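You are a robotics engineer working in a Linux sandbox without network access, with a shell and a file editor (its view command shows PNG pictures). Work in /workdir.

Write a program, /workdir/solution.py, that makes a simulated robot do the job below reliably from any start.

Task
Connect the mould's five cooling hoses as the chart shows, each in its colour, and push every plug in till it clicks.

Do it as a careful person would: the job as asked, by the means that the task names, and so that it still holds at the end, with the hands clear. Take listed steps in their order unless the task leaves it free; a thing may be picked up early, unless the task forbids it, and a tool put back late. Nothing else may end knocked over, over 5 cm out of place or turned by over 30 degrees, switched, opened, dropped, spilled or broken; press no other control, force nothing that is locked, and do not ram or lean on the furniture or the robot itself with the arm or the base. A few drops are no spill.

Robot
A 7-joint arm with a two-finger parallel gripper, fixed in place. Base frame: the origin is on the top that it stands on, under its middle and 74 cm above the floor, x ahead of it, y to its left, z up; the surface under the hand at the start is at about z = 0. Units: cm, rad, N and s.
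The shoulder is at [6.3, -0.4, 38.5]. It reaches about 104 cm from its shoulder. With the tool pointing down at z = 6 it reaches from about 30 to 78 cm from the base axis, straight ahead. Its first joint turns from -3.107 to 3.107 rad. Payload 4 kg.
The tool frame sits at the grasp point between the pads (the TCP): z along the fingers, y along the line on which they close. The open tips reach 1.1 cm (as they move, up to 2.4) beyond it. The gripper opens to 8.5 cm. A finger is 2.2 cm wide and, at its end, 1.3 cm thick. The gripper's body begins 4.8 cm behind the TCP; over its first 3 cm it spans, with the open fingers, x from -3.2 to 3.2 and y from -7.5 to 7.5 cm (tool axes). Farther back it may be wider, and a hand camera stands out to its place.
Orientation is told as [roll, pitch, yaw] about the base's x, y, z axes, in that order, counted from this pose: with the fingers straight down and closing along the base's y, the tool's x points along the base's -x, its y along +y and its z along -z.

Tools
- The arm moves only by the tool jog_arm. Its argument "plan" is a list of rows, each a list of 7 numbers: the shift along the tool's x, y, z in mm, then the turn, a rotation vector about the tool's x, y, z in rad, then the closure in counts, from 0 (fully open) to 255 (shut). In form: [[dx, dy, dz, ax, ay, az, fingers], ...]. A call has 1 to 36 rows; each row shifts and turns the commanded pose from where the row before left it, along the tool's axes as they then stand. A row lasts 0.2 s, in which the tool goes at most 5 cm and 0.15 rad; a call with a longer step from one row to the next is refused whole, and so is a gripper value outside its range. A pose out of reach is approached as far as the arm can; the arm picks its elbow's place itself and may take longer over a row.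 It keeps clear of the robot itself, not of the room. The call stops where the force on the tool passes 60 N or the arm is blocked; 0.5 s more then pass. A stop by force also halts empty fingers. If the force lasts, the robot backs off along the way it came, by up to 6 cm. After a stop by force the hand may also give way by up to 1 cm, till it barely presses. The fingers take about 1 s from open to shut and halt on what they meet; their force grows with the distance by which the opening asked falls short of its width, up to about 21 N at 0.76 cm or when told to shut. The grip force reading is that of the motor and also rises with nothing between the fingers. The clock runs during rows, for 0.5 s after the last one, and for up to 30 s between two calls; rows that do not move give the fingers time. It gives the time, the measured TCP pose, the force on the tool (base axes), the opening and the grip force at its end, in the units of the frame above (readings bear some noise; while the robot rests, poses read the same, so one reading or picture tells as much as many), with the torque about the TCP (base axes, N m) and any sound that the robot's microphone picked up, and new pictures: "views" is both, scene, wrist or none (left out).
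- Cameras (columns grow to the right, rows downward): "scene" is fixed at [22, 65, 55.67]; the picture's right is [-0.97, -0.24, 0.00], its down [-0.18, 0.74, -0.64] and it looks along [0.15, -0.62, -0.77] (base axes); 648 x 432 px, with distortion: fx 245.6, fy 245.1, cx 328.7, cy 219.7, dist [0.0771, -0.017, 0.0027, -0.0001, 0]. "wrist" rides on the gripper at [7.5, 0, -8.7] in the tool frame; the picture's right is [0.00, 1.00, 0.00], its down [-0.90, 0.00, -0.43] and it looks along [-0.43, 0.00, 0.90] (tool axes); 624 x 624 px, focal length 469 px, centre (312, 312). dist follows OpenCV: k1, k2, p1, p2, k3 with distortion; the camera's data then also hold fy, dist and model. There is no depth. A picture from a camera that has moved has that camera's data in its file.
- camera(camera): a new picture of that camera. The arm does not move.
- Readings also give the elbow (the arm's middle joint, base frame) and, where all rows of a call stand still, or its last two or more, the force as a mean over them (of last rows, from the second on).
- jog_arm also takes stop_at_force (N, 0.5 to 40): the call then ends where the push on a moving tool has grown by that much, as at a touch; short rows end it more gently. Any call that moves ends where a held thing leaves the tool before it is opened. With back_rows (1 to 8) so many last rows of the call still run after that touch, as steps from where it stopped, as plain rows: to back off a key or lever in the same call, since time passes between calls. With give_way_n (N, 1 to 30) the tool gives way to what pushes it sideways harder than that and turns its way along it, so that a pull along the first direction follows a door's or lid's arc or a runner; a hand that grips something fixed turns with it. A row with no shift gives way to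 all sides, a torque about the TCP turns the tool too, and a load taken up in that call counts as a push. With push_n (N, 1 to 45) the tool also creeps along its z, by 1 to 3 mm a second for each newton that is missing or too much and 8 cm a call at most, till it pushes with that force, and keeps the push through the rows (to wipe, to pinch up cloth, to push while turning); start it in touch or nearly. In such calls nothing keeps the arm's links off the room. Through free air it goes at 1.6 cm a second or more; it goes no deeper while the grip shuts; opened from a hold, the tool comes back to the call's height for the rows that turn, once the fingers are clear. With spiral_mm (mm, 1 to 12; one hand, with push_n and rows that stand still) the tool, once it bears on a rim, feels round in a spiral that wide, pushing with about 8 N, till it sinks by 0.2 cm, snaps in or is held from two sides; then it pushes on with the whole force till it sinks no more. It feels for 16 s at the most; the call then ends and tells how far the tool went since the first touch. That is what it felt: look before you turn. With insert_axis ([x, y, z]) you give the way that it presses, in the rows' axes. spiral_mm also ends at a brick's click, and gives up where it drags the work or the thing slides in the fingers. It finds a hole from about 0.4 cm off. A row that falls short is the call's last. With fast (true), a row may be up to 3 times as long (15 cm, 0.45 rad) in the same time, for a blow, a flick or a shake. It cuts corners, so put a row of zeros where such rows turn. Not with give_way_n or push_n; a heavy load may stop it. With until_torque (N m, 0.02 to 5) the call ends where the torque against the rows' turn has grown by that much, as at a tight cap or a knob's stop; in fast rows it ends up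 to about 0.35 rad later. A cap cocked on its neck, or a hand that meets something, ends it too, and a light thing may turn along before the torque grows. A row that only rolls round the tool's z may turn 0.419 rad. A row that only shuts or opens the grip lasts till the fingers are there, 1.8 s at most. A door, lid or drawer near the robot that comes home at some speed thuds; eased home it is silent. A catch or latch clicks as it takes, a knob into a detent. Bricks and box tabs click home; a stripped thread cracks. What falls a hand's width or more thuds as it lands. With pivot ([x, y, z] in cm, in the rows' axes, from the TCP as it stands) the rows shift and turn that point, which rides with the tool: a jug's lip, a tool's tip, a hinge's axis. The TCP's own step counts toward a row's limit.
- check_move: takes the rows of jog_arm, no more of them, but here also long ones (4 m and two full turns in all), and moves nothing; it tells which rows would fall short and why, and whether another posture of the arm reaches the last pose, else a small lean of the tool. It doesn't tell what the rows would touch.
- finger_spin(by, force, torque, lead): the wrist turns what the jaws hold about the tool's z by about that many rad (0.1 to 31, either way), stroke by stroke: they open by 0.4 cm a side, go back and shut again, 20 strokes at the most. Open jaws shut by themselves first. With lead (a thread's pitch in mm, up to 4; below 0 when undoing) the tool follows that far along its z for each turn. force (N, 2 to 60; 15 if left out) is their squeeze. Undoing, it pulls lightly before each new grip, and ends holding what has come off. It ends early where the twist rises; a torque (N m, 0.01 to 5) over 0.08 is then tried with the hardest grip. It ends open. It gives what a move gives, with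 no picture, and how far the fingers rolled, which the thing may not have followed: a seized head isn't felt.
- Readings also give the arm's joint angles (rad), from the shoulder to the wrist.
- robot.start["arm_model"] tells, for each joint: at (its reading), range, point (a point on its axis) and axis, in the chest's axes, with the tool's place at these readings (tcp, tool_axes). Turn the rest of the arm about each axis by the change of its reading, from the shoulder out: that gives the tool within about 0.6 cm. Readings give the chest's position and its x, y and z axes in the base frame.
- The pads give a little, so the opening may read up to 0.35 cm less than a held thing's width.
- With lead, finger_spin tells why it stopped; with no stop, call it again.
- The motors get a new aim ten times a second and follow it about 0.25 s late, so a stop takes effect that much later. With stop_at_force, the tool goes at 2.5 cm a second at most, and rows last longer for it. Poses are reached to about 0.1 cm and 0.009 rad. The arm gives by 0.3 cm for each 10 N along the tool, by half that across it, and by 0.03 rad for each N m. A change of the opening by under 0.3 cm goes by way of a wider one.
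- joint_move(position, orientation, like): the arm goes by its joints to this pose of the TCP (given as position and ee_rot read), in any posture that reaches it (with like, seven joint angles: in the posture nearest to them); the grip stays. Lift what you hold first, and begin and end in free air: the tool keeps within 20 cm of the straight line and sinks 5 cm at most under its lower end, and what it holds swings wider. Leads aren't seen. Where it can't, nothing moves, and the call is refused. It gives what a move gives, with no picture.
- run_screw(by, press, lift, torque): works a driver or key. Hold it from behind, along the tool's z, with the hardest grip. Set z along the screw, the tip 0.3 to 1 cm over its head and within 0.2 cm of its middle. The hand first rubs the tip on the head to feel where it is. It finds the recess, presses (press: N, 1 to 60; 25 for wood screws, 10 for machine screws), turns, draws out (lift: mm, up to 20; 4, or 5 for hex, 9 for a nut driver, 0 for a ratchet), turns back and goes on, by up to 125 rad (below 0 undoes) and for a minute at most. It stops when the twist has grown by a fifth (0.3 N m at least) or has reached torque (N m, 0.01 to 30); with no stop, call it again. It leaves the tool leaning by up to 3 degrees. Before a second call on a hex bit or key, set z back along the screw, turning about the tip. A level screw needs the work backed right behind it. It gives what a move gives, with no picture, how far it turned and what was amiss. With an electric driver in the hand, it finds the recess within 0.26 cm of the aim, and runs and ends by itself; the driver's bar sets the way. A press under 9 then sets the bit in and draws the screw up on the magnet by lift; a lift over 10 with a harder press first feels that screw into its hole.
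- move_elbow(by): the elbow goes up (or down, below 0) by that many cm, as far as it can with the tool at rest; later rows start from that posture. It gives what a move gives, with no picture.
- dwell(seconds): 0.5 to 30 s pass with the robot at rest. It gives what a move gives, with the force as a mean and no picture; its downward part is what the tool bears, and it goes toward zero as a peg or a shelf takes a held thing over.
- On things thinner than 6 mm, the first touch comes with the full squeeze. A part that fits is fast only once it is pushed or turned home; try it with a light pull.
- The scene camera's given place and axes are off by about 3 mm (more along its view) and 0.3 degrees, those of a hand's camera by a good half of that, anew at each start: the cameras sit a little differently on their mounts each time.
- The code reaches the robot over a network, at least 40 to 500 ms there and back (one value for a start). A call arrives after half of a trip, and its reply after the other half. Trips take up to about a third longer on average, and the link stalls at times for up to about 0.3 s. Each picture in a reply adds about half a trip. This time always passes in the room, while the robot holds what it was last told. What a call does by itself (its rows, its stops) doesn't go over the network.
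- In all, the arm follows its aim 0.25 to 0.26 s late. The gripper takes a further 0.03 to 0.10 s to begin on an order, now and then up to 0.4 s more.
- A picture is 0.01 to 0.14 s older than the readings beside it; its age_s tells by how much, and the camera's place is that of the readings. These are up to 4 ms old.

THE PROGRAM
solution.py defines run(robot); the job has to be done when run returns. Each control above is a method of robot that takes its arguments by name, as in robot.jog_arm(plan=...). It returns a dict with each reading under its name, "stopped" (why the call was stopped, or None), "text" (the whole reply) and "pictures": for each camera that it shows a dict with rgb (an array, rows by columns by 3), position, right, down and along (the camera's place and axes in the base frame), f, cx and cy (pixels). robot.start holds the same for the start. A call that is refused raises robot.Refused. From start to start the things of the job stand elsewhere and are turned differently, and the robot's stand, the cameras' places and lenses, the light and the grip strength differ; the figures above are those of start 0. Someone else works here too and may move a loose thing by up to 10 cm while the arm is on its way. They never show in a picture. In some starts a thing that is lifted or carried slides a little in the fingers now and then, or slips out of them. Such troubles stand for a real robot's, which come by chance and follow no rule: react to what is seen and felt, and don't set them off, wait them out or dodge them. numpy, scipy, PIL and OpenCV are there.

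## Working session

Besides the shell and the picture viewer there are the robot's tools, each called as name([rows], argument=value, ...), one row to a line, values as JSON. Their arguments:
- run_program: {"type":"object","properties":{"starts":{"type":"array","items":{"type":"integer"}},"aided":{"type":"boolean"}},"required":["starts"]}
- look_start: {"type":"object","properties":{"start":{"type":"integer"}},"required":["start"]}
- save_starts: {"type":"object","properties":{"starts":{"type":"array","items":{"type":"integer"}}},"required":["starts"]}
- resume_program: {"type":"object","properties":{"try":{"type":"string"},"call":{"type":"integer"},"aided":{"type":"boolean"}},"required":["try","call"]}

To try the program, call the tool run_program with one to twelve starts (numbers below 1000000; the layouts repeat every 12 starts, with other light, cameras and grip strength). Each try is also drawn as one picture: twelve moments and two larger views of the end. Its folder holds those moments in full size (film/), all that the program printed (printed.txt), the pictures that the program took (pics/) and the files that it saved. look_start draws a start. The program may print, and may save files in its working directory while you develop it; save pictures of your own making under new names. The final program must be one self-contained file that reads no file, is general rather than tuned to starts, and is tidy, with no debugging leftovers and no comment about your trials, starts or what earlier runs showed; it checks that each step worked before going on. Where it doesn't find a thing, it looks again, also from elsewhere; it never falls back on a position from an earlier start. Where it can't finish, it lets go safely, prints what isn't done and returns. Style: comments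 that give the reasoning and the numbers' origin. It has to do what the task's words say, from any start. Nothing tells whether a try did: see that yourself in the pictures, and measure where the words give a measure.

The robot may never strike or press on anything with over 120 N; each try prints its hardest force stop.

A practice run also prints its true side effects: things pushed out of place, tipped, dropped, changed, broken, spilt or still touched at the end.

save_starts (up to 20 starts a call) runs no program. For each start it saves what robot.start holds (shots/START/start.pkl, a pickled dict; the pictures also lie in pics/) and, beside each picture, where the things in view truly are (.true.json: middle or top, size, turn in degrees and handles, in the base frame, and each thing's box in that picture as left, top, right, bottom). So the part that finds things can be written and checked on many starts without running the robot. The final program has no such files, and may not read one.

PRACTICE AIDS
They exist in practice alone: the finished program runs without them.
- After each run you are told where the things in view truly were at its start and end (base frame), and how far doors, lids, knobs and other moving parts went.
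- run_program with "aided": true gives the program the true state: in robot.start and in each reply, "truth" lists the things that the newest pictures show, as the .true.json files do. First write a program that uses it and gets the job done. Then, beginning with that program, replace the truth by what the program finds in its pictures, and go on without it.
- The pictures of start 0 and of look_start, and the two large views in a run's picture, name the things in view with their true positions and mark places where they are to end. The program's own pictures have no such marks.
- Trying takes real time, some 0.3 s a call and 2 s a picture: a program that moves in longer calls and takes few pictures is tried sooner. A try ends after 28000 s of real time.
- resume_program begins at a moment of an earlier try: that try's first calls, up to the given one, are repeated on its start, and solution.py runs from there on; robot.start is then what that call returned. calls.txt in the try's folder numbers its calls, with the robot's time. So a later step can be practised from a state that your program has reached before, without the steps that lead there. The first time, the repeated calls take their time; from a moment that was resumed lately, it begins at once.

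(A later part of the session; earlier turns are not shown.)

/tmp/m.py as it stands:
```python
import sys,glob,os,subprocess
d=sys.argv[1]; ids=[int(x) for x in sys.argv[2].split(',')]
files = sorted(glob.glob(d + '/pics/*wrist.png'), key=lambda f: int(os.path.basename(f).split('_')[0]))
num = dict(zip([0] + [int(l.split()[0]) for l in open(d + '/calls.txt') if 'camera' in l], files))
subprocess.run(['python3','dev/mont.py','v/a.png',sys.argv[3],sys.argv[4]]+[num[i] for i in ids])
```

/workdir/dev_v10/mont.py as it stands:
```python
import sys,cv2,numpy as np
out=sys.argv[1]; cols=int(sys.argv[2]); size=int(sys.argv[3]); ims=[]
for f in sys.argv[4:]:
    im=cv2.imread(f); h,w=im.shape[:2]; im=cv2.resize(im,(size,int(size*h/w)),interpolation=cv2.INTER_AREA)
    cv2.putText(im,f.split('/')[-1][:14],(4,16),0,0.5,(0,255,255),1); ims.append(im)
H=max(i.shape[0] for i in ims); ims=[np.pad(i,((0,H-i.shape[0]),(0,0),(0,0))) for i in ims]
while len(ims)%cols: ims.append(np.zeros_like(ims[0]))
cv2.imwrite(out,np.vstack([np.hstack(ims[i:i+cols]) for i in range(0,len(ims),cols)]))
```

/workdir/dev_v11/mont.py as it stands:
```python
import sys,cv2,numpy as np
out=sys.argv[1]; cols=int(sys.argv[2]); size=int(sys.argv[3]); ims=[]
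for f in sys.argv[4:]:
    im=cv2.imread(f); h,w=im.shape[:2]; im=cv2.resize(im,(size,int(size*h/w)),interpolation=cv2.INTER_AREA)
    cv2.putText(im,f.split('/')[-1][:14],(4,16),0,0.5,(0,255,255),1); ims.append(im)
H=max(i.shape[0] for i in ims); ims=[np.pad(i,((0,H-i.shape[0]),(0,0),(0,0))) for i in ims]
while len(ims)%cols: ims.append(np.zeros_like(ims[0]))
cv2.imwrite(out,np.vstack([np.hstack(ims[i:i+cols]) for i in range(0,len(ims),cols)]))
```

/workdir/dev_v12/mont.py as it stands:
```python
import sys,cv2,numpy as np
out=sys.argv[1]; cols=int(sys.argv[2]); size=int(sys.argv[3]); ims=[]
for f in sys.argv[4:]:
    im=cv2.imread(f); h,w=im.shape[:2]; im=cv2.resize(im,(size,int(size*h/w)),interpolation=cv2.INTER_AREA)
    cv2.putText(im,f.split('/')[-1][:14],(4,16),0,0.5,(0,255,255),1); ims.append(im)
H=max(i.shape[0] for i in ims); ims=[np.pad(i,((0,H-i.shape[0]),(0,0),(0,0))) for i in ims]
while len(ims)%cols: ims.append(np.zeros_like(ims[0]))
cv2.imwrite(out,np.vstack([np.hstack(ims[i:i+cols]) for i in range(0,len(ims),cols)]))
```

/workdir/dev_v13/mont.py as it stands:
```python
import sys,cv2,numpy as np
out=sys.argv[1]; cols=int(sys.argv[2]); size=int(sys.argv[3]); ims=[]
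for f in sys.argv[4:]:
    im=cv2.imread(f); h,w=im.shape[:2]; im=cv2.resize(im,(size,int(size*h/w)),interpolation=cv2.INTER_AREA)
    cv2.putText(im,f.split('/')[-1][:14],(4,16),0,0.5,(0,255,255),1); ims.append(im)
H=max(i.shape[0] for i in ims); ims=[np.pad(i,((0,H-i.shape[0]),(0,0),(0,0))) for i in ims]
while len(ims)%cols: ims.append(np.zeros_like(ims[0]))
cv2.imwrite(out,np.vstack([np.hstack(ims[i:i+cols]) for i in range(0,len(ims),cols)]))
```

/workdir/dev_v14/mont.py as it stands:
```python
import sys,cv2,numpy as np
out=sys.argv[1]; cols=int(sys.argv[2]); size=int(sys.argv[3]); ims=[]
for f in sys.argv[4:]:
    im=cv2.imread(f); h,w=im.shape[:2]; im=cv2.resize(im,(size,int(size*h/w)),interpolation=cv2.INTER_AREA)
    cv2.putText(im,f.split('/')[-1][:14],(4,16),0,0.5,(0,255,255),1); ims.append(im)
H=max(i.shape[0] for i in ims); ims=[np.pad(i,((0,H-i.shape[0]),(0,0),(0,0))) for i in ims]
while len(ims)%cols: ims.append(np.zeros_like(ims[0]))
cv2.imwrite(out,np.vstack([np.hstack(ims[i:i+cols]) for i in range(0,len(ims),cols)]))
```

```bash
cd /workdir; for r in 019 020 022 023 025 026 027 028; do echo "== $r"; tail -n 14 runs/${r}_start21/printed.txt | cut -c1-130; done; python3 /tmp/m.py runs/061_start237 434,436,439,443,482,520 3 500
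```

```text
== 019
pull [ 2.08 21.42 17.5 ] [  7.44 -13.5  -16.3 ] 0.66
pull [ 1.63 21.61 17.1 ] [  9.56 -14.63 -16.4 ] 0.66
pull [ 1.29 21.78 16.74] [  9.63 -14.56 -14.9 ] 0.66
pull [ 0.99 21.71 16.21] [ 3.05 -4.31 -4.8 ] 0.66
pull [ 0.92 21.6  16.43] [  6.38 -10.46  -9.5 ] 0.66
pull [ 0.88 21.62 16.58] [  9.63 -13.85 -14.5 ] 0.66
pull [ 0.55 21.69 16.36] [ 11.33 -15.12 -17.6 ] 0.66
pull [ 0.21 21.84 15.95] [ 12.18 -16.39 -16.3 ] 0.66
pull [-0.05 21.76 15.36] [ 4.25 -5.23 -4.  ] 0.66
pull [-0.1  21.69 15.61] [  7.72 -10.24 -10.4 ] 0.66
pull [-0.05 21.68 15.83] [ 11.68 -14.91 -15.  ] 0.66
pull [-0.34 21.74 15.63] [ 13.74 -17.38 -17.8 ] 0.66
wait [-0.36 21.74 15.62] [ 13.31 -17.52 -17.3 ]
back [ 2.97 21.51 17.76] F [  4.96  -8.9  -11.1 ] 0.66
== 020
5 5
lean 25.0 [-12.13   9.08   2.72] [ 0.38 -0.06 -0.92]
taken [-12.16   9.08   2.69] F [-1.2  -0.07  0.1 ] 0.62
up [-11.21   8.91   5.7 ] F [-1.7   0.28  0.8 ] 0.62
arc False [-4.07 21.94  5.69] F [-0.99  0.42 -0.1 ] 0.62
arc False [ 7.72 26.61  5.78] F [-0.78  0.35 -0.5 ] 0.62
[ 7.41 27.9   6.12] None
pulled [ 7.39 27.99  6.14] F [ 0.92 -0.64 -0.6 ] 0.62
[ 7.08 28.57  6.43] None
pulled [ 7.07 28.57  6.41] F [ 0.43 -7.78 -0.9 ] 0.62
== 022
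 [ 6.4  15.33  1.35]
 [ 6.21 16.81  1.46]
 [ 6.08 18.3   1.43]
 [ 6.1  19.79  1.29]
 [ 6.19 21.18  1.17]
 [ 6.26 22.67  1.11]
 [ 6.25 24.17  1.11]
 [ 6.17 25.67  1.18]]
40 40
lean 25.0 [ 5.6  25.06  3.27] [ 0.23  0.47 -0.85]
taken [ 5.63 25.08  3.26] F [ 0.07 -0.07  0.2 ] 0.7
up [ 8.99 24.52  4.67] F [ 0.71 -0.42 -0.1 ] 0.7
20 [ 9.3 26.1  4.4] stopped in row 13: the force on the tool changed by as much as was asked; the commanded po
pulled [ 9.28 26.1   4.43] F [ 0.78 -4.17 -0.4 ] 0.7
== 023
47 42
lean 25.0 [ 6.17 24.67  3.62] [-0.    0.57 -0.82]
taken [ 6.12 24.72  3.59] F [ 0.14  0.42 -0.4 ] 0.63
up [ 8.97 24.11  5.01] F [-0.64  0.64 -0.9 ] 0.63
20 [ 9.3  25.75  4.69] stopped in row 13: the force on the tool changed by as much as was asked; the commanded po
pulled [ 9.33 25.75  4.65] F [-0.56 -3.39  0.6 ] 0.63
30 [ 8.95 26.    3.37] stopped in row 26: the arm was blocked; the commanded pose is now the measured one
pulled [ 8.98 26.02  3.42] F [-0.21 -4.6   1.5 ] 0.63
40 [ 9.28 25.99  3.47] stopped in row 25: the arm was blocked; the commanded pose is now the measured one
pulled [ 9.34 25.98  3.53] F [ 0.36 -4.17  1.2 ] 0.63
40 [ 9.32 25.97  3.37] stopped in row 25: the arm was blocked; the commanded pose is now the measured one
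pulled [ 9.37 25.95  3.39] F [ 1.06 -2.9   1.9 ] 0.63
None [ 9.52 25.9   3.42] stopped in row 25: the arm was blocked; the commanded pose is now the measured one
pulled [ 9.49 25.93  3.45] F [ 0.22 -4.74  1.  ] 0.63
== 025
Traceback (most recent call last):
  File "solution.py", line 1859, in run
    go(job)
    ~~^^^^^
  File "solution.py", line 1881, in go
    arm.fingers(READY); arm.travel(way_in(pl, hold)); job.grip(hold.p, hold.R, 0.4, 1.9); rep('taken')
                                                      ~~~~~~~~^^^^^^^^^^^^^^^^^^^^^^^^^^
  File "solution.py", line 1669, in grip
    raise Stuck("the fingers didn't close on what they were to take")
<run_path>.Stuck: the fingers didn't close on what they were to take
== 026
step [ 9.02 24.68  6.67] F [-0.7  -6.51 -2.9 ] 0.67
step [ 9.1  24.82  6.51] F [ -0.84 -10.75  -2.6 ] 0.67
step [ 9.1  24.95  6.41] F [  1.22 -15.34  -2.1 ] 0.67
step [ 9.22 25.04  6.33] F [  0.59 -18.95  -4.3 ] 0.67
step [ 9.26 25.11  6.27] F [  0.1  -25.81  -4.8 ] 0.67
step [ 9.18 25.24  5.96] F [  1.59 -28.57  -4.5 ] 0.67
step [ 9.02 25.04  5.44] F [-0.98 -5.38 -1.8 ] 0.67
stopped in row 1: the arm was blocked; the commanded pose is now the measured one
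40 [ 8.15 25.32  3.75] stopped in row 25: the arm was blocked; the commanded pose is now the measured one
pulled [ 8.23 25.31  3.91] F [ 1.28 -6.08  0.  ] 0.67
None [ 8.29 25.24  3.67] stopped in row 25: the arm was blocked; the commanded pose is now the measured one
pulled [ 8.34 25.26  3.81] F [ 1.07 -5.73  0.5 ] 0.67
None [ 8.21 25.27  3.68] stopped in row 25: the arm was blocked; the commanded pose is now the measured one
pulled [ 8.27 25.28  3.86] F [  1.92 -12.09  -3.  ] 0.67
== 027
36 36
lean 25.0 [ 5.46 19.36  3.27] [ 0.23  0.43 -0.88]
taken [ 5.42 19.32  3.24] F [-0.14  1.41  0.5 ] 0.63
up [ 9.04 18.95  6.74] F [-1.27  0.85 -0.1 ] 0.63
stopped in row 7: the force on the tool changed by as much as was asked; the commanded pose now lies on the row's line, as far alo
tilted [ 9.07 17.36  6.84] F [-0.14  1.41 -0.1 ] 0.63
[ 0.05  0.8  -0.6 ] [-1.04  1.55 -0.11  0.48 -0.82  1.4   2.25]
taut [ 9.06 18.75  6.75] F [-0.77 -5.73 -1.  ] 0.63
[ 7.97 19.47  3.96] [-0.49 -2.76  0.1 ] stopped in row 13: the arm was blocked; the commanded pose is now the measured one 0.63
[ 8.48 19.79  3.7 ] [-0.7  -4.81  1.  ] stopped in row 25: the arm was blocked (hand on something outside); the commanded pose is 
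[ 9.07 20.13  3.73] [-0.28 -4.1   0.4 ] stopped in row 24: the arm was blocked; the commanded pose is now the measured one 0.63
== 028
10 10
lean 25.0 [ 5.62 19.18  3.27] [ 0.23  0.42 -0.88]
taken [ 5.63 19.2   3.24] F [-1.06  0.78  0.9 ] 0.66
up [ 9.06 18.69  6.74] F [-0.78  0.78 -0.6 ] 0.66
0 15.27 29  | 1 14.90 4  the arm was blocked; t | 2 15.05 4  the arm was blocked; t
3 15.22 30  | 4 14.88 4  the arm was blocked; t | 5 15.04 4  the arm was blocked; t
6 15.19 30  | 7 14.86 4  the arm was blocked; t | 8 15.07 4  the arm was blocked; t
9 15.20 30  | 10 14.93 2  the arm was blocked; t | 11 15.11 3  the arm was blocked; t
12 15.19 31  | 13 14.91 2  the arm was blocked; t | 14 15.10 4  the arm was blocked; t
15 15.20 32  | 16 14.91 3  the arm was blocked; t | 17 15.03 4  the arm was blocked; t
18 15.23 31  | 19 14.93 3  the arm was blocked; t | 20 15.09 3  the arm was blocked; t
21 15.24 34  | 22 14.93 3  the arm was blocked; t | 23 15.11 3  the arm was blocked; t
```

View /workdir/v/a.png

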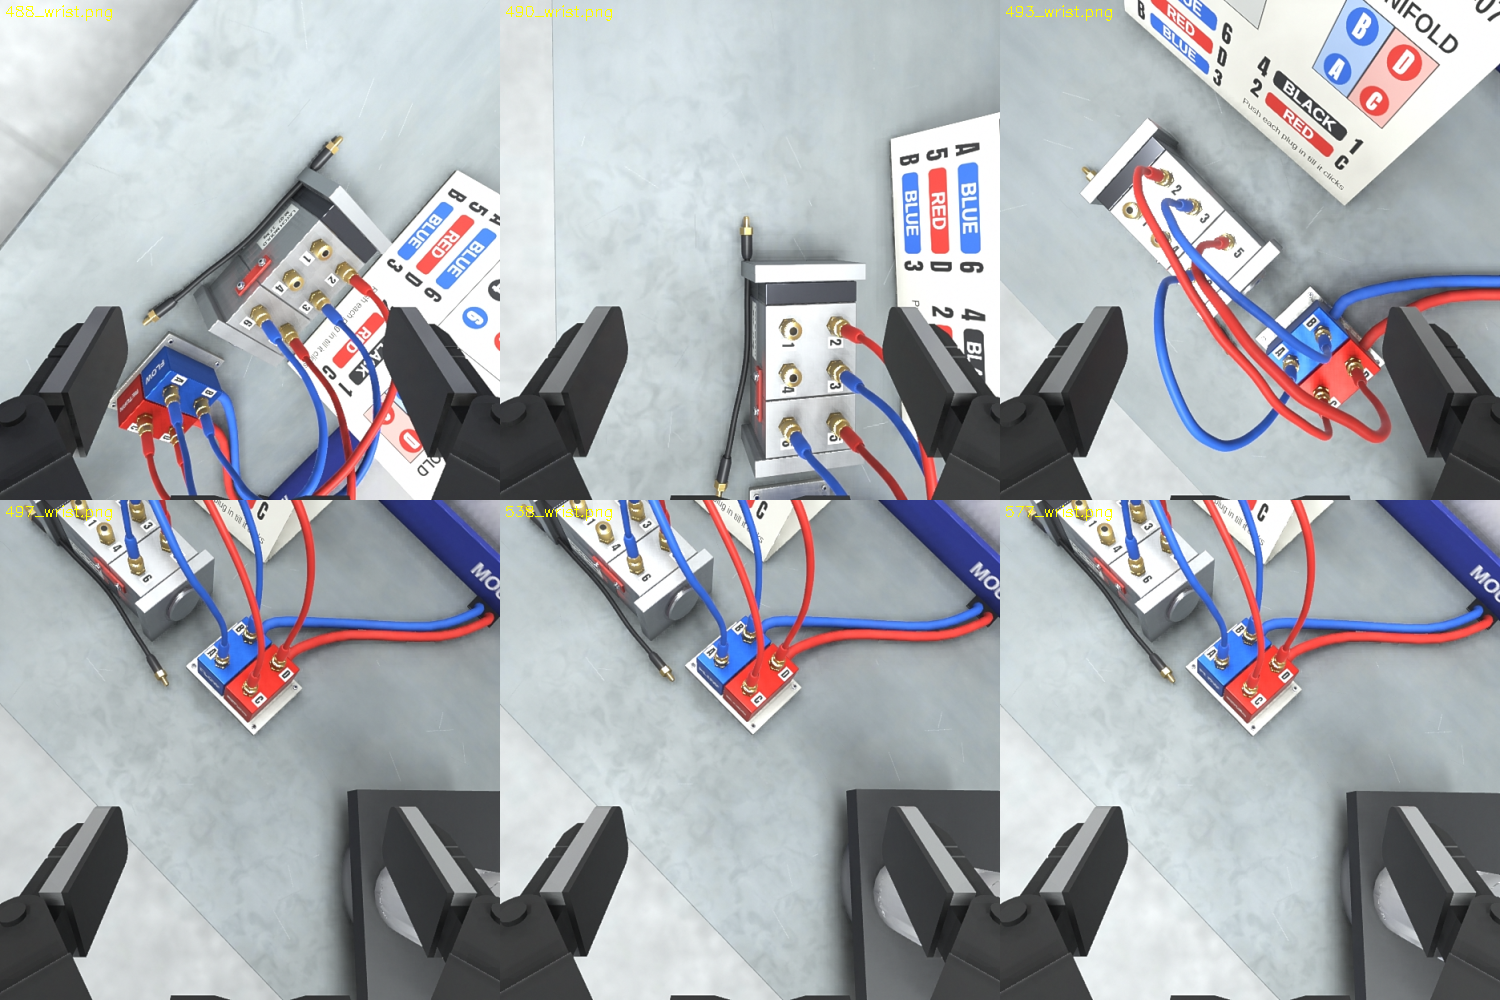

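run_program(starts=[242,243,244,245,246,247,248,249,250,251,252,253])

```text
start 242: the program ran to its end; ended at 1263 s after 533 calls; force stops 0; side effects: none; picture: runs/062_start242/film.png
truly, at the start (base frame, cm): blue hose middle [52.5, 45.8, 0.5]; hose plug middle [76.0, 46.8, 0.8], turned 178.0 degrees; hose plug middle [29.0, 45.2, 0.8], turned -167.0 degrees; red hose middle [56.5, 37.5, 0.5]; hose plug middle [83.6, 32.7, 0.8], turned 67.0 degrees; hose plug middle [29.3, 40.2, 0.8], turned 21.0 degrees; blue hose middle [45.4, 34.9, 0.7]; hose plug middle [68.5, 38.9, 0.8], turned -175.0 degrees; hose plug middle [22.3, 31.1, 0.8], turned -14.0 degrees; black hose middle [47.2, 29.4, 0.5]; hose plug middle [62.7, 29.3, 0.8], turned 0.0 degrees; hose plug middle [31.7, 29.4, 0.8], turned 1.0 degrees; red hose middle [55.9, 32.5, 0.7]; hose plug middle [83.3, 30.8, 0.8], turned 80.0 degrees; hose plug middle [28.7, 36.1, 0.8], turned 169.0 degrees
truly, at the end (base frame, cm): blue hose middle [47.3, 21.8, 21.9]; hose plug middle [54.5, 23.8, 11.6], turned -19.0 degrees; hose plug middle [37.8, 23.8, 9.1], turned 106.0 degrees; red hose middle [48.0, 20.1, 22.3]; hose plug middle [65.5, 18.3, 11.6], turned -75.0 degrees; hose plug middle [32.2, 23.8, 9.1], turned -30.0 degrees; blue hose middle [48.4, 17.9, 21.8]; hose plug middle [60.5, 18.2, 11.6], turned -93.0 degrees; hose plug middle [37.8, 18.3, 9.1], turned 39.0 degrees; black hose middle [63.1, 24.1, 20.0]; hose plug middle [60.5, 23.8, 11.6], turned 45.0 degrees; hose plug middle [65.5, 23.7, 11.6], turned 14.0 degrees; red hose middle [43.0, 17.9, 24.0]; hose plug middle [32.2, 18.2, 9.1], turned 32.0 degrees; hose plug middle [54.5, 18.2, 11.6], turned 121.0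 degrees

start 243: the program ran to its end; ended at 1403 s after 574 calls; force stops 0; side effects: none; picture: runs/062_start243/film.png
truly, at the start (base frame, cm): blue hose middle [28.1, 44.4, 0.5]; hose plug middle [44.6, 61.1, 0.8], turned -139.0 degrees; hose plug middle [11.3, 27.9, 0.8], turned -124.0 degrees; red hose middle [39.0, 48.7, 0.5]; hose plug middle [59.1, 67.5, 0.8], turned -151.0 degrees; hose plug middle [18.6, 30.2, 0.8], turned -135.0 degrees; blue hose middle [38.0, 29.4, 0.5]; hose plug middle [55.4, 45.2, 0.8], turned 58.0 degrees; hose plug middle [20.3, 13.9, 0.8], turned -87.0 degrees; black hose middle [46.3, 38.2, 1.0]; hose plug middle [54.8, 51.1, 0.8], turned 50.0 degrees; hose plug middle [36.4, 26.3, 0.9], turned -132.0 degrees; red hose middle [45.4, 43.7, 0.5]; hose plug middle [63.8, 64.1, 0.8], turned 123.0 degrees; hose plug middle [26.4, 23.8, 0.8], turned 61.0 degrees
truly, at the end (base frame, cm): blue hose middle [49.8, 25.8, 21.7]; hose plug middle [58.2, 34.4, 11.6], turned -60.0 degrees; hose plug middle [42.2, 18.4, 9.1], turned 24.0 degrees; red hose middle [45.2, 23.2, 24.0]; hose plug middle [38.1, 14.5, 9.1], turned 75.0 degrees; hose plug middle [54.0, 30.2, 11.6], turned -179.0 degrees; blue hose middle [44.6, 27.3, 22.3]; hose plug middle [50.0, 34.1, 11.6], turned -17.0 degrees; hose plug middle [38.2, 22.3, 9.1], turned 151.0 degrees; black hose middle [55.6, 40.4, 20.0]; hose plug middle [54.2, 38.4, 11.6], turned 127.0 degrees; hose plug middle [57.8, 41.9, 11.6], turned 60.0 degrees; red hose middle [48.3, 27.3, 22.3]; hose plug middle [61.8, 38.0, 11.6], turned -47.0 degrees; hose plug middle [34.3, 18.4, 9.1], turned 95.0 degrees

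start 244: the program ran to its end; ended at 1229 s after 548 calls; force stops 0; side effects: none; picture: runs/062_start244/film.png
truly, at the start (base frame, cm): blue hose middle [19.0, 61.3, 0.5]; hose plug middle [35.5, 78.1, 0.8], turned -139.0 degrees; hose plug middle [2.3, 44.8, 0.8], turned -124.0 degrees; red hose middle [16.8, 53.9, 0.5]; hose plug middle [36.1, 73.5, 0.8], turned -146.0 degrees; hose plug middle [-2.8, 34.6, 0.8], turned -133.0 degrees; blue hose middle [29.4, 55.4, 0.8]; hose plug middle [48.2, 69.3, 0.8], turned 42.0 degrees; hose plug middle [9.8, 42.5, 0.8], turned 39.0 degrees; black hose middle [30.0, 52.9, 0.5]; hose plug middle [38.7, 65.7, 0.8], turned 61.0 degrees; hose plug middle [20.1, 40.9, 0.8], turned 46.0 degrees; red hose middle [26.9, 54.0, 0.5]; hose plug middle [45.1, 74.6, 0.8], turned 55.0 degrees; hose plug middle [8.5, 33.7, 0.8], turned 34.0 degrees
truly, at the end (base frame, cm): blue hose middle [29.5, 42.1, 22.3]; hose plug middle [35.8, 48.3, 11.6], turned 89.0 degrees; hose plug middle [24.1, 36.5, 9.1], turned 136.0 degrees; red hose middle [31.3, 36.2, 24.1]; hose plug middle [39.8, 44.3, 11.6], turned -46.0 degrees; hose plug middle [24.1, 28.6, 9.1], turned 61.0 degrees; blue hose middle [36.2, 39.9, 21.7]; hose plug middle [44.1, 48.6, 11.6], turned 118.0 degrees; hose plug middle [28.0, 32.5, 9.1], turned 136.0 degrees; black hose middle [41.8, 53.9, 20.1]; hose plug middle [43.7, 56.1, 11.6], turned -9.0 degrees; hose plug middle [40.1, 52.6, 11.6], turned 96.0 degrees; red hose middle [33.4, 42.0, 22.1]; hose plug middle [47.6, 52.1, 11.6], turned -31.0 degrees; hose plug middle [20.1, 32.5, 9.1], turned -1.0 degrees

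start 245: the program ran to its end; ended at 1370 s after 519 calls; force stops 0; side effects: none; picture: runs/062_start245/film.png
truly, at the start (base frame, cm): blue hose middle [26.7, 48.5, 0.5]; hose plug middle [43.1, 65.3, 0.8], turned -139.0 degrees; hose plug middle [10.0, 32.0, 0.8], turned -124.0 degrees; red hose middle [35.0, 39.4, 1.0]; hose plug middle [49.5, 62.7, 0.8], turned 52.0 degrees; hose plug middle [18.7, 17.4, 0.8], turned 48.0 degrees; blue hose middle [40.5, 42.3, 0.7]; hose plug middle [59.3, 56.1, 0.8], turned 87.0 degrees; hose plug middle [19.3, 32.6, 0.8], turned 18.0 degrees; black hose middle [41.0, 39.2, 1.0]; hose plug middle [51.2, 51.0, 0.8], turned 142.0 degrees; hose plug middle [30.8, 27.6, 0.8], turned -44.0 degrees; red hose middle [37.4, 41.2, 0.5]; hose plug middle [56.3, 61.0, 0.8], turned 87.0 degrees; hose plug middle [16.1, 23.9, 0.8], turned 28.0 degrees
truly, at the end (base frame, cm): blue hose middle [42.6, 25.9, 21.8]; hose plug middle [51.1, 34.4, 11.6], turned -65.0 degrees; hose plug middle [35.1, 18.4, 9.1], turned 40.0 degrees; red hose middle [38.9, 22.0, 24.0]; hose plug middle [46.9, 30.2, 11.6], turned 75.0 degrees; hose plug middle [31.1, 14.4, 9.1], turned 142.0 degrees; blue hose middle [36.3, 28.1, 22.3]; hose plug middle [31.1, 22.4, 9.1], turned 105.0 degrees; hose plug middle [42.9, 34.2, 11.6], turned 136.0 degrees; black hose middle [48.6, 40.3, 20.1]; hose plug middle [47.1, 38.4, 11.6], turned -127.0 degrees; hose plug middle [50.7, 41.9, 11.6], turned -60.0 degrees; red hose middle [40.5, 27.8, 22.3]; hose plug middle [54.7, 38.0, 11.6], turned -61.0 degrees; hose plug middle [27.1, 18.4, 9.1], turned 75.0 degrees

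start 246: the program ran to its end; ended at 1263 s after 543 calls; force stops 0; side effects: none; picture: runs/062_start246/film.png
truly, at the start (base frame, cm): blue hose middle [13.8, 48.6, 0.5]; hose plug middle [29.7, 65.9, 0.8], turned -137.0 degrees; hose plug middle [-2.4, 31.5, 0.8], turned -121.0 degrees; red hose middle [12.8, 43.4, 0.5]; hose plug middle [31.9, 63.2, 0.8], turned -150.0 degrees; hose plug middle [-6.7, 24.0, 0.8], turned -132.0 degrees; blue hose middle [17.0, 42.4, 0.5]; hose plug middle [33.5, 59.2, 0.8], turned 62.0 degrees; hose plug middle [0.2, 25.9, 0.8], turned -117.0 degrees; black hose middle [22.4, 41.2, 1.0]; hose plug middle [34.7, 50.4, 0.8], turned 37.0 degrees; hose plug middle [8.4, 34.7, 1.4], turned 137.0 degrees; red hose middle [24.8, 44.4, 0.5]; hose plug middle [42.5, 65.4, 0.8], turned -163.0 degrees; hose plug middle [7.0, 23.4, 0.8], turned -116.0 degrees
truly, at the end (base frame, cm): blue hose middle [32.2, 29.8, 21.8]; hose plug middle [40.5, 38.0, 11.6], turned 70.0 degrees; hose plug middle [24.5, 21.9, 9.1], turned 150.0 degrees; red hose middle [27.5, 26.3, 24.0]; hose plug middle [36.3, 33.7, 11.6], turned -76.0 degrees; hose plug middle [20.5, 18.0, 9.1], turned -45.0 degrees; blue hose middle [26.1, 31.1, 22.4]; hose plug middle [32.3, 37.7, 11.6], turned -60.0 degrees; hose plug middle [20.5, 25.9, 9.1], turned 128.0 degrees; black hose middle [38.1, 43.7, 20.1]; hose plug middle [36.6, 42.0, 11.6], turned -143.0 degrees; hose plug middle [40.1, 45.4, 11.6], turned -59.0 degrees; red hose middle [30.2, 31.3, 22.3]; hose plug middle [44.1, 41.5, 11.6], turned -110.0 degrees; hose plug middle [16.6, 21.9, 9.1], turned -67.0 degrees

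start 247: the program ran to its end; ended at 1576 s after 687 calls; force stops 0; side effects: none; picture: runs/062_start247/film.png
truly, at the start (base frame, cm): blue hose middle [23.3, 64.5, 0.5]; hose plug middle [40.4, 80.6, 0.8], turned -142.0 degrees; hose plug middle [5.9, 48.7, 0.8], turned -122.0 degrees; red hose middle [18.7, 47.5, 0.9]; hose plug middle [41.6, 61.4, 1.1], turned 170.0 degrees; hose plug middle [0.0, 27.7, 0.8], turned -42.0 degrees; blue hose middle [20.5, 51.3, 0.8]; hose plug middle [37.6, 67.2, 0.8], turned 64.0 degrees; hose plug middle [1.5, 37.7, 0.8], turned 61.0 degrees; black hose middle [26.5, 47.5, 0.5]; hose plug middle [37.0, 58.8, 0.8], turned -89.0 degrees; hose plug middle [15.7, 36.3, 0.8], turned 46.0 degrees; red hose middle [23.8, 47.9, 0.5]; hose plug middle [41.3, 69.2, 0.8], turned 93.0 degrees; hose plug middle [6.0, 26.9, 0.8], turned 11.0 degrees
truly, at the end (base frame, cm): blue hose middle [36.3, 40.0, 21.8]; hose plug middle [44.0, 48.6, 11.6], turned 20.0 degrees; hose plug middle [28.0, 32.5, 9.1], turned 166.0 degrees; red hose middle [33.6, 41.7, 22.4]; hose plug middle [47.6, 52.1, 11.6], turned -151.0 degrees; hose plug middle [20.1, 32.6, 9.1], turned 120.0 degrees; blue hose middle [30.0, 41.5, 22.4]; hose plug middle [35.9, 48.3, 11.6], turned -74.0 degrees; hose plug middle [24.0, 36.5, 9.1], turned -164.0 degrees; black hose middle [42.0, 54.6, 20.1]; hose plug middle [40.0, 52.6, 11.6], turned -21.0 degrees; hose plug middle [43.7, 56.0, 11.6], turned -179.0 degrees; red hose middle [32.0, 36.0, 24.0]; hose plug middle [39.8, 44.3, 11.6], turned 75.0 degrees; hose plug middle [24.1, 28.6, 9.1], turned 150.0 degrees

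start 248: the program ran to its end; ended at 1220 s after 501 calls; force stops 0; side effects: none; picture: runs/062_start248/film.png
truly, at the start (base frame, cm): blue hose middle [53.8, -23.5, 0.5]; hose plug middle [69.5, -40.8, 0.8], turned 123.0 degrees; hose plug middle [39.9, -4.7, 0.8], turned 125.0 degrees; red hose middle [42.0, -13.3, 0.7]; hose plug middle [64.9, -27.7, 0.8], turned 157.0 degrees; hose plug middle [23.5, 6.6, 0.8], turned -157.0 degrees; blue hose middle [36.6, -13.9, 0.5]; hose plug middle [54.4, -29.4, 0.8], turned 134.0 degrees; hose plug middle [19.1, 1.8, 0.8], turned 151.0 degrees; black hose middle [36.9, -22.7, 0.9]; hose plug middle [46.1, -35.2, 0.8], turned -59.0 degrees; hose plug middle [26.9, -10.9, 0.9], turned 133.0 degrees; red hose middle [36.7, -21.1, 0.5]; hose plug middle [57.4, -38.8, 0.8], turned 119.0 degrees; hose plug middle [14.6, -4.9, 0.8], turned 173.0 degrees
truly, at the end (base frame, cm): blue hose middle [29.3, -32.3, 21.8]; hose plug middle [38.0, -40.5, 11.6], turned -165.0 degrees; hose plug middle [21.9, -24.4, 9.1], turned 46.0 degrees; red hose middle [24.8, -28.0, 24.0]; hose plug middle [33.8, -36.3, 11.6], turned -165.0 degrees; hose plug middle [18.0, -20.5, 9.1], turned -30.0 degrees; blue hose middle [30.3, -27.1, 22.3]; hose plug middle [37.7, -32.3, 11.6], turned -150.0 degrees; hose plug middle [25.9, -20.5, 9.1], turned 75.0 degrees; black hose middle [44.0, -38.2, 20.1]; hose plug middle [42.0, -36.5, 11.6], turned 175.0 degrees; hose plug middle [45.5, -40.1, 11.6], turned 149.0 degrees; red hose middle [31.7, -29.4, 22.4]; hose plug middle [41.5, -44.0, 11.6], turned 154.0 degrees; hose plug middle [21.9, -16.5, 9.1], turned 39.0 degrees

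start 249: the program ran to its end; ended at 1229 s after 523 calls; force stops 0; side effects: none; picture: runs/062_start249/film.png
truly, at the start (base frame, cm): blue hose middle [61.3, -32.3, 0.5]; hose plug middle [79.1, -47.7, 0.8], turned 134.0 degrees; hose plug middle [43.8, -16.6, 0.8], turned 151.0 degrees; red hose middle [46.8, -21.4, 0.5]; hose plug middle [65.6, -41.4, 0.8], turned 118.0 degrees; hose plug middle [28.4, -1.0, 0.8], turned 136.0 degrees; blue hose middle [41.9, -30.3, 0.5]; hose plug middle [61.5, -43.2, 0.8], turned 142.0 degrees; hose plug middle [22.4, -17.1, 0.8], turned 159.0 degrees; black hose middle [48.2, -43.7, 0.5]; hose plug middle [39.1, -31.1, 0.8], turned -59.0 degrees; red hose middle [48.6, -30.6, 0.5]; hose plug middle [69.6, -48.4, 0.8], turned 125.0 degrees; hose plug middle [28.0, -12.4, 0.8], turned 142.0 degrees
truly, at the end (base frame, cm): blue hose middle [36.0, -36.4, 22.2]; hose plug middle [29.4, -31.1, 9.1], turned -129.0 degrees; hose plug middle [41.2, -42.9, 11.6], turned 75.0 degrees; red hose middle [35.4, -40.2, 22.2]; hose plug middle [45.1, -54.6, 11.6], turned -135.0 degrees; hose plug middle [25.5, -27.1, 9.1], turned -76.0 degrees; blue hose middle [33.2, -43.1, 21.8]; hose plug middle [41.6, -51.1, 11.6], turned -73.0 degrees; hose plug middle [25.5, -35.0, 9.1], turned 60.0 degrees; black hose middle [51.2, -42.1, 0.7]; hose plug middle [58.3, -55.5, 0.8], turned -102.0 degrees; hose plug middle [46.6, -27.3, 0.8], turned -69.0 degrees; red hose middle [29.0, -38.9, 24.0]; hose plug middle [37.3, -46.9, 11.6], turned -15.0 degrees; hose plug middle [21.5, -31.1, 9.1], turned 44.0 degrees
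Looking again: the hose is caught.
Looking again: the hose is caught.
Looking again: the hose is caught.
Looking again: a black hose is trapped.
Looking again: a black hose is trapped.
Giving up: a black hose is trapped.
Not done: the black hose from 4 to 1.

start 250: the program ran to its end; ended at 1156 s after 472 calls; force stops 0; side effects: none; picture: runs/062_start250/film.png
truly, at the start (base frame, cm): blue hose middle [61.9, 25.0, 0.5]; hose plug middle [85.4, 25.2, 0.8], turned 176.0 degrees; hose plug middle [38.4, 25.2, 0.8], turned -169.0 degrees; red hose middle [43.7, 22.2, 0.5]; hose plug middle [71.2, 21.9, 0.8], turned 166.0 degrees; hose plug middle [16.2, 23.1, 0.8], turned -179.0 degrees; blue hose middle [47.0, 18.0, 0.5]; hose plug middle [70.5, 18.2, 0.8], turned 176.0 degrees; hose plug middle [23.5, 18.2, 0.8], turned -170.0 degrees; black hose middle [59.5, 13.1, 0.5]; hose plug middle [74.9, 14.7, 0.8], turned 9.0 degrees; hose plug middle [44.0, 12.4, 0.8], turned -2.0 degrees; red hose middle [49.5, 11.2, 0.5]; hose plug middle [76.9, 12.8, 0.8], turned 166.0 degrees; hose plug middle [22.0, 11.1, 0.8], turned 176.0 degrees
truly, at the end (base frame, cm): blue hose middle [46.2, 4.5, 22.3]; hose plug middle [37.8, 3.8, 9.1], turned -37.0 degrees; hose plug middle [54.5, 3.8, 11.6], turned 121.0 degrees; red hose middle [42.3, -2.3, 24.0]; hose plug middle [54.5, -1.8, 11.6], turned -120.0 degrees; hose plug middle [32.2, -1.8, 9.1], turned 30.0 degrees; blue hose middle [48.5, -2.0, 21.8]; hose plug middle [60.5, -1.8, 11.6], turned -105.0 degrees; hose plug middle [37.8, -1.8, 9.1], turned 64.0 degrees; black hose middle [63.4, 4.0, 20.1]; hose plug middle [60.5, 3.8, 11.6], turned -21.0 degrees; hose plug middle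 [65.5, 3.8, 11.6], turned 124.0 degrees; red hose middle [48.8, 0.6, 22.3]; hose plug middle [65.5, -1.8, 11.6], turned -31.0 degrees; hose plug middle [32.2, 3.8, 9.1], turned 106.0 degrees

start 251: the program ran to its end; ended at 1301 s after 561 calls; force stops 0; side effects: none; picture: runs/062_start251/film.png
truly, at the start (base frame, cm): blue hose middle [56.6, -10.0, 0.5]; hose plug middle [33.0, -10.0, 0.8], turned -4.0 degrees; hose plug middle [80.1, -10.4, 0.8], turned 10.0 degrees; red hose middle [52.4, 3.2, 0.5]; hose plug middle [24.9, 3.4, 0.8], turned -25.0 degrees; hose plug middle [79.8, 3.8, 0.8], turned -3.0 degrees; blue hose middle [46.1, 7.3, 5.9]; hose plug middle [60.5, -7.6, 0.9], turned 57.0 degrees; black hose middle [53.4, 6.4, 0.5]; hose plug middle [37.9, 7.1, 0.8], turned 179.0 degrees; hose plug middle [68.9, 5.5, 0.8], turned 176.0 degrees; red hose middle [45.3, -1.2, 0.5]; hose plug middle [18.6, -6.8, 0.8], turned 2.0 degrees; hose plug middle [72.6, 0.2, 0.8], turned 4.0 degrees
truly, at the end (base frame, cm): blue hose middle [56.1, 17.3, 21.7]; hose plug middle [44.5, 16.8, 11.6], turned 168.0 degrees; hose plug middle [67.2, 16.8, 9.1], turned -75.0 degrees; red hose middle [62.5, 16.2, 24.1]; hose plug middle [50.5, 16.7, 11.6], turned 73.0 degrees; hose plug middle [72.8, 16.7, 9.1], turned -150.0 degrees; blue hose middle [59.4, 10.6, 22.4]; hose plug middle [50.5, 11.2, 11.6], turned -105.0 degrees; hose plug middle [67.2, 11.1, 9.1], turned 5.0 degrees; black hose middle [41.7, 11.1, 20.2]; hose plug middle [39.5, 11.2, 11.6], turned 31.0 degrees; hose plug middle [44.5, 11.2, 11.6], turned 45.0 degrees; red hose middle [56.3, 14.4, 22.2]; hose plug middle [39.5, 16.8, 11.6], turned 150.0 degrees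; hose plug middle [72.8, 11.1, 9.1], turned -89.0 degrees
Looking again: the plug has slid in the fingers.

start 252: the program ran to its end; ended at 1401 s after 606 calls; force stops 0; side effects: none; picture: runs/062_start252/film.png
truly, at the start (base frame, cm): blue hose middle [38.4, 35.4, 0.8]; hose plug middle [61.6, 36.7, 0.8], turned 137.0 degrees; hose plug middle [16.4, 28.3, 1.5], turned -86.0 degrees; red hose middle [34.2, 33.9, 0.5]; hose plug middle [61.7, 32.8, 0.8], turned 160.0 degrees; hose plug middle [6.9, 36.7, 0.8], turned 174.0 degrees; blue hose middle [31.4, 28.6, 0.5]; hose plug middle [54.9, 28.8, 0.8], turned 7.0 degrees; hose plug middle [7.9, 28.9, 0.8], turned -7.0 degrees; black hose middle [36.4, 19.0, 0.5]; hose plug middle [51.9, 18.6, 0.8], turned 5.0 degrees; hose plug middle [20.9, 20.1, 0.8], turned -5.0 degrees; red hose middle [40.8, 21.1, 0.5]; hose plug middle [68.2, 17.8, 0.8], turned 143.0 degrees; hose plug middle [13.5, 24.3, 0.8], turned 180.0 degrees
truly, at the end (base frame, cm): blue hose middle [38.3, 8.1, 21.8]; hose plug middle [50.5, 8.2, 11.6], turned -121.0 degrees; hose plug middle [27.8, 8.2, 9.1], turned 35.0 degrees; red hose middle [33.1, 7.9, 24.0]; hose plug middle [44.5, 8.2, 11.6], turned 30.0 degrees; hose plug middle [22.2, 8.2, 9.1], turned 104.0 degrees; blue hose middle [35.6, 12.4, 22.3]; hose plug middle [44.5, 13.8, 11.6], turned -104.0 degrees; hose plug middle [27.8, 13.8, 9.1], turned 106.0 degrees; black hose middle [53.4, 14.0, 20.1]; hose plug middle [50.5, 13.9, 11.6], turned -59.0 degrees; hose plug middle [55.5, 13.8, 11.6], turned 139.0 degrees; red hose middle [38.8, 11.9, 22.2]; hose plug middle [55.5, 8.2, 11.6], turned 30.0 degrees; hose plug middle [22.2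, 13.8, 9.1], turned 90.0 degrees
Looking again: the fingers didn't close on what they were to take.

start 253: the program ran to its end; ended at 1228 s after 541 calls; force stops 0; side effects: none; picture: runs/062_start253/film.png
truly, at the start (base frame, cm): blue hose middle [23.8, 63.5, 0.5]; hose plug middle [42.3, 77.8, 0.8], turned -151.0 degrees; hose plug middle [5.2, 49.3, 0.8], turned -151.0 degrees; red hose middle [15.7, 47.2, 1.0]; hose plug middle [25.4, 72.5, 1.0], turned -101.0 degrees; hose plug middle [0.8, 24.4, 0.8], turned 46.0 degrees; blue hose middle [19.8, 58.1, 0.8]; hose plug middle [32.3, 78.0, 0.8], turned 38.0 degrees; hose plug middle [6.1, 39.2, 0.8], turned 47.0 degrees; black hose middle [26.1, 48.1, 0.5]; hose plug middle [36.1, 60.0, 0.8], turned 113.0 degrees; hose plug middle [15.9, 36.4, 0.8], turned 47.0 degrees; red hose middle [21.1, 48.5, 0.7]; hose plug middle [41.6, 66.7, 0.8], turned 47.0 degrees; hose plug middle [-0.9, 32.0, 0.8], turned 39.0 degrees
truly, at the end (base frame, cm): blue hose middle [26.2, 38.6, 22.4]; hose plug middle [32.3, 44.8, 11.6], turned 9.0 degrees; hose plug middle [20.5, 33.0, 9.1], turned 151.0 degrees; red hose middle [29.9, 38.7, 22.1]; hose plug middle [44.0, 48.6, 11.6], turned 93.0 degrees; hose plug middle [16.6, 29.0, 9.1], turned -24.0 degrees; blue hose middle [32.3, 36.9, 21.7]; hose plug middle [40.5, 45.1, 11.6], turned 62.0 degrees; hose plug middle [24.5, 29.0, 9.1], turned 150.0 degrees; black hose middle [38.5, 51.2, 20.1]; hose plug middle [36.5, 49.1, 11.6], turned -17.0 degrees; hose plug middle [40.1, 52.5, 11.6], turned -179.0 degrees; red hose middle [28.9, 32.2, 24.0]; hose plug middle [36.3, 40.8, 11.6], turned 70.0 degrees; hose plug middle [20.5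, 25.0, 9.1], turned 151.0 degrees
```

View /workdir/runs/062_start251/film.png

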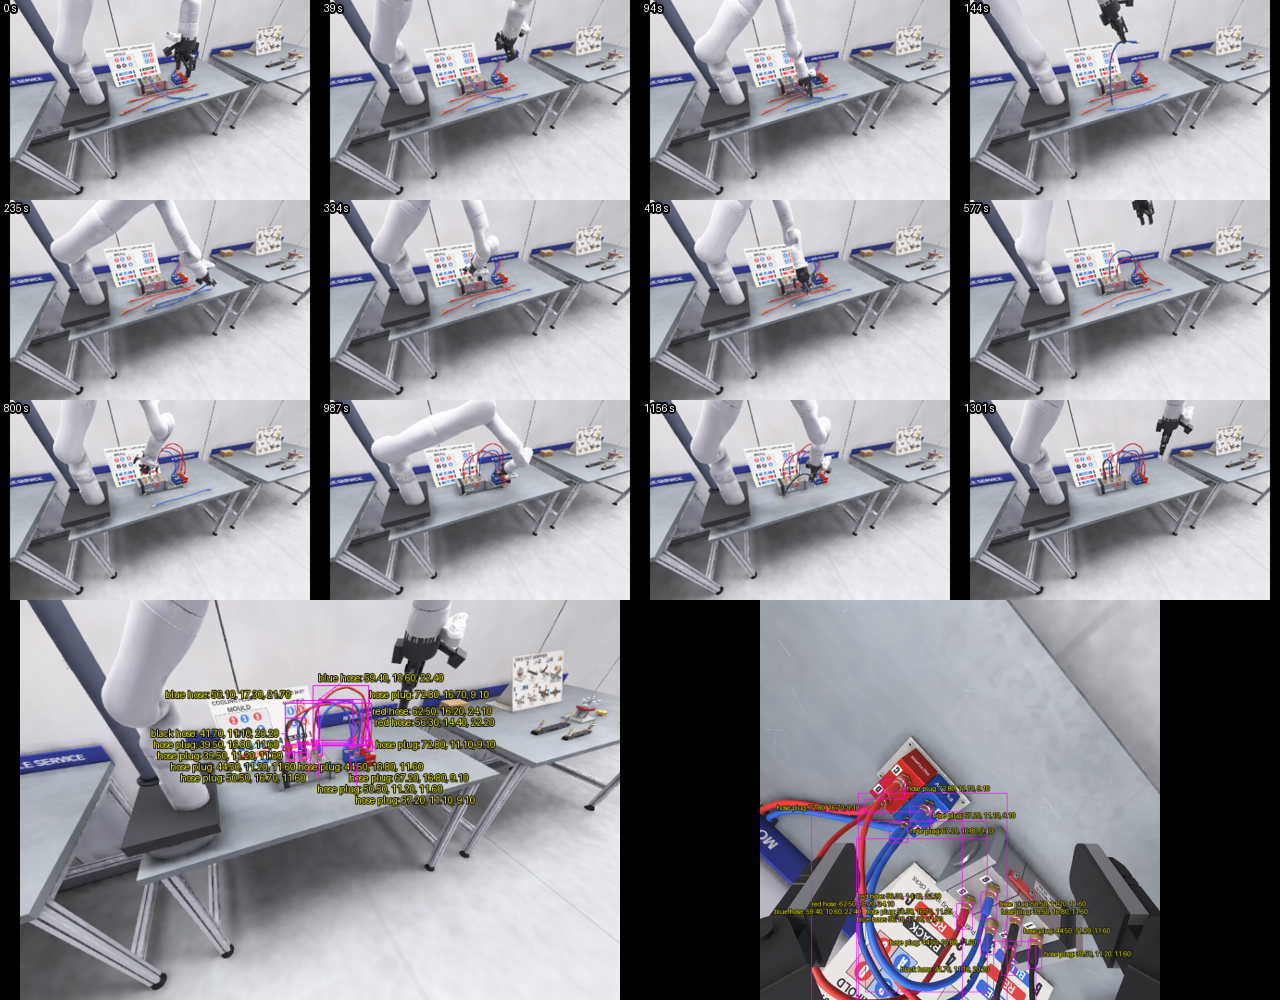

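```bash
cd /workdir; cmp solution.py final_v8.py && cmp solution.py runs/062_start253/solution.py && echo same; grep -n -i -E "open\(|pickle|imwrite|truth|layout|trial|debug|earlier run|start [0-9]|TODO" solution.py; grep -n "^import\|^from\|print(" solution.py; sed -n 1,66p solution.py; python3 -m pyflakes solution.py 2>&1 | head
```

```text
same
14:import contextlib
15:import itertools
16:import math
17:from collections import Counter, namedtuple
19:import cv2
20:import numpy as np
21:from scipy.optimize import least_squares
22:from scipy.spatial import cKDTree
23:from scipy.spatial.transform import Rotation
1457:                print(f"Socket {name} is empty again.")
1953:                print(f"Looking again: {trouble}.")
2213:        print(f"Giving up: {trouble}.")
2216:        print(f"Not done: the {colour} hose from {one} to {other}.")
"""Connect the mould's five cooling hoses as the chart shows.

The hand camera finds the sockets, the plugs and the run of each hose, anew before
every move. A plug is taken with the fingers leaning towards its tip, so that it can
be stood upright over its socket with the hose leaving freely behind it. It is pushed
in till it clicks and then tried with a light pull. A hose whose plugs can't be taken
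as they lie is first laid down elsewhere, and a plug whose hose has been tugged since
it was seated is pushed home again.

Units are cm, rad and N. Holds and ways are compared by a "price": one unit is about
1.7 rad of joint travel, or 0.5 cm less room for the hand than is wanted. The weights
in a price only rank what is possible; what would collide has an infinite price.
"""
import contextlib
import itertools
import math
from collections import Counter, namedtuple

import cv2
import numpy as np
from scipy.optimize import least_squares
from scipy.spatial import cKDTree
from scipy.spatial.transform import Rotation

# ---------------------------------------------------------------- the job

# The lines printed on the chart, in working order. The hand works from the bench's front, so
# the hoses of the back row go in first, then the one that crosses the rows, then the front row.
STAGES = ((("blue", "B", "3"), ("red", "D", "5")),
          (("red", "C", "2"),),
          (("blue", "A", "6"), ("black", "4", "1")))
CHART = [line for stage in STAGES for line in stage]
COLOURS = ("red", "blue", "black")

# Sizes of the parts, measured with the hand camera.
HOSE_LENGTH = {"red": 50.0, "blue": 42.0, "black": 26.0}  # between the plugs
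HOSE_RADIUS = 0.4
# With one plug seated, the hose arches over and the other plug comes to rest about this far
# from it, dipping by this angle. It follows from the hose's length and stiffness.
TAIL = {"red": (40.0, 0.0), "blue": (31.0, 0.4), "black": (15.0, 1.5)}
ARCH_TOP = 28.0  # about the height to which a connected hose rises
PLUG_LENGTH, SLEEVE_END, HEX_END = 5.4, 3.1, 4.0  # counted from the hose's end
SLEEVE_RADIUS, HEX_RADIUS, NIPPLE_RADIUS = 0.75, 0.85, 0.4
BORE_RADIUS, SOCKET_RADIUS = 0.42, 1.0
# Socket mouths in their block's frame: u along the bench away from the manifold,
# v across it to the front, z over the bench.
MOULD = {"5": (-5.5, -2.8, 10.3), "3": (0.5, -2.8, 10.3), "2": (5.5, -2.8, 10.3),
         "6": (-5.5, 2.8, 10.3), "4": (0.5, 2.8, 10.3), "1": (5.5, 2.8, 10.3)}
MANIFOLD = {"D": (-2.8, -2.8, 7.8), "B": (2.8, -2.8, 7.8),
            "C": (-2.8, 2.8, 7.8), "A": (2.8, 2.8, 7.8)}

UP = np.array([0.0, 0.0, 1.0])
FINGERS_DOWN = np.diag([-1.0, 1.0, -1.0])  # the tool's axes at roll = pitch = yaw = 0
WIDE = 8.5  # the gripper's full opening


class Stuck(Exception):
    """A step can't be done from here; the message says which."""


class NoWay(Stuck):
    """The arm can't get to a place; it hasn't run into anything."""


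class Caught(Stuck):
    """A held hose doesn't come along."""
python3.13: No module named pyflakes
```

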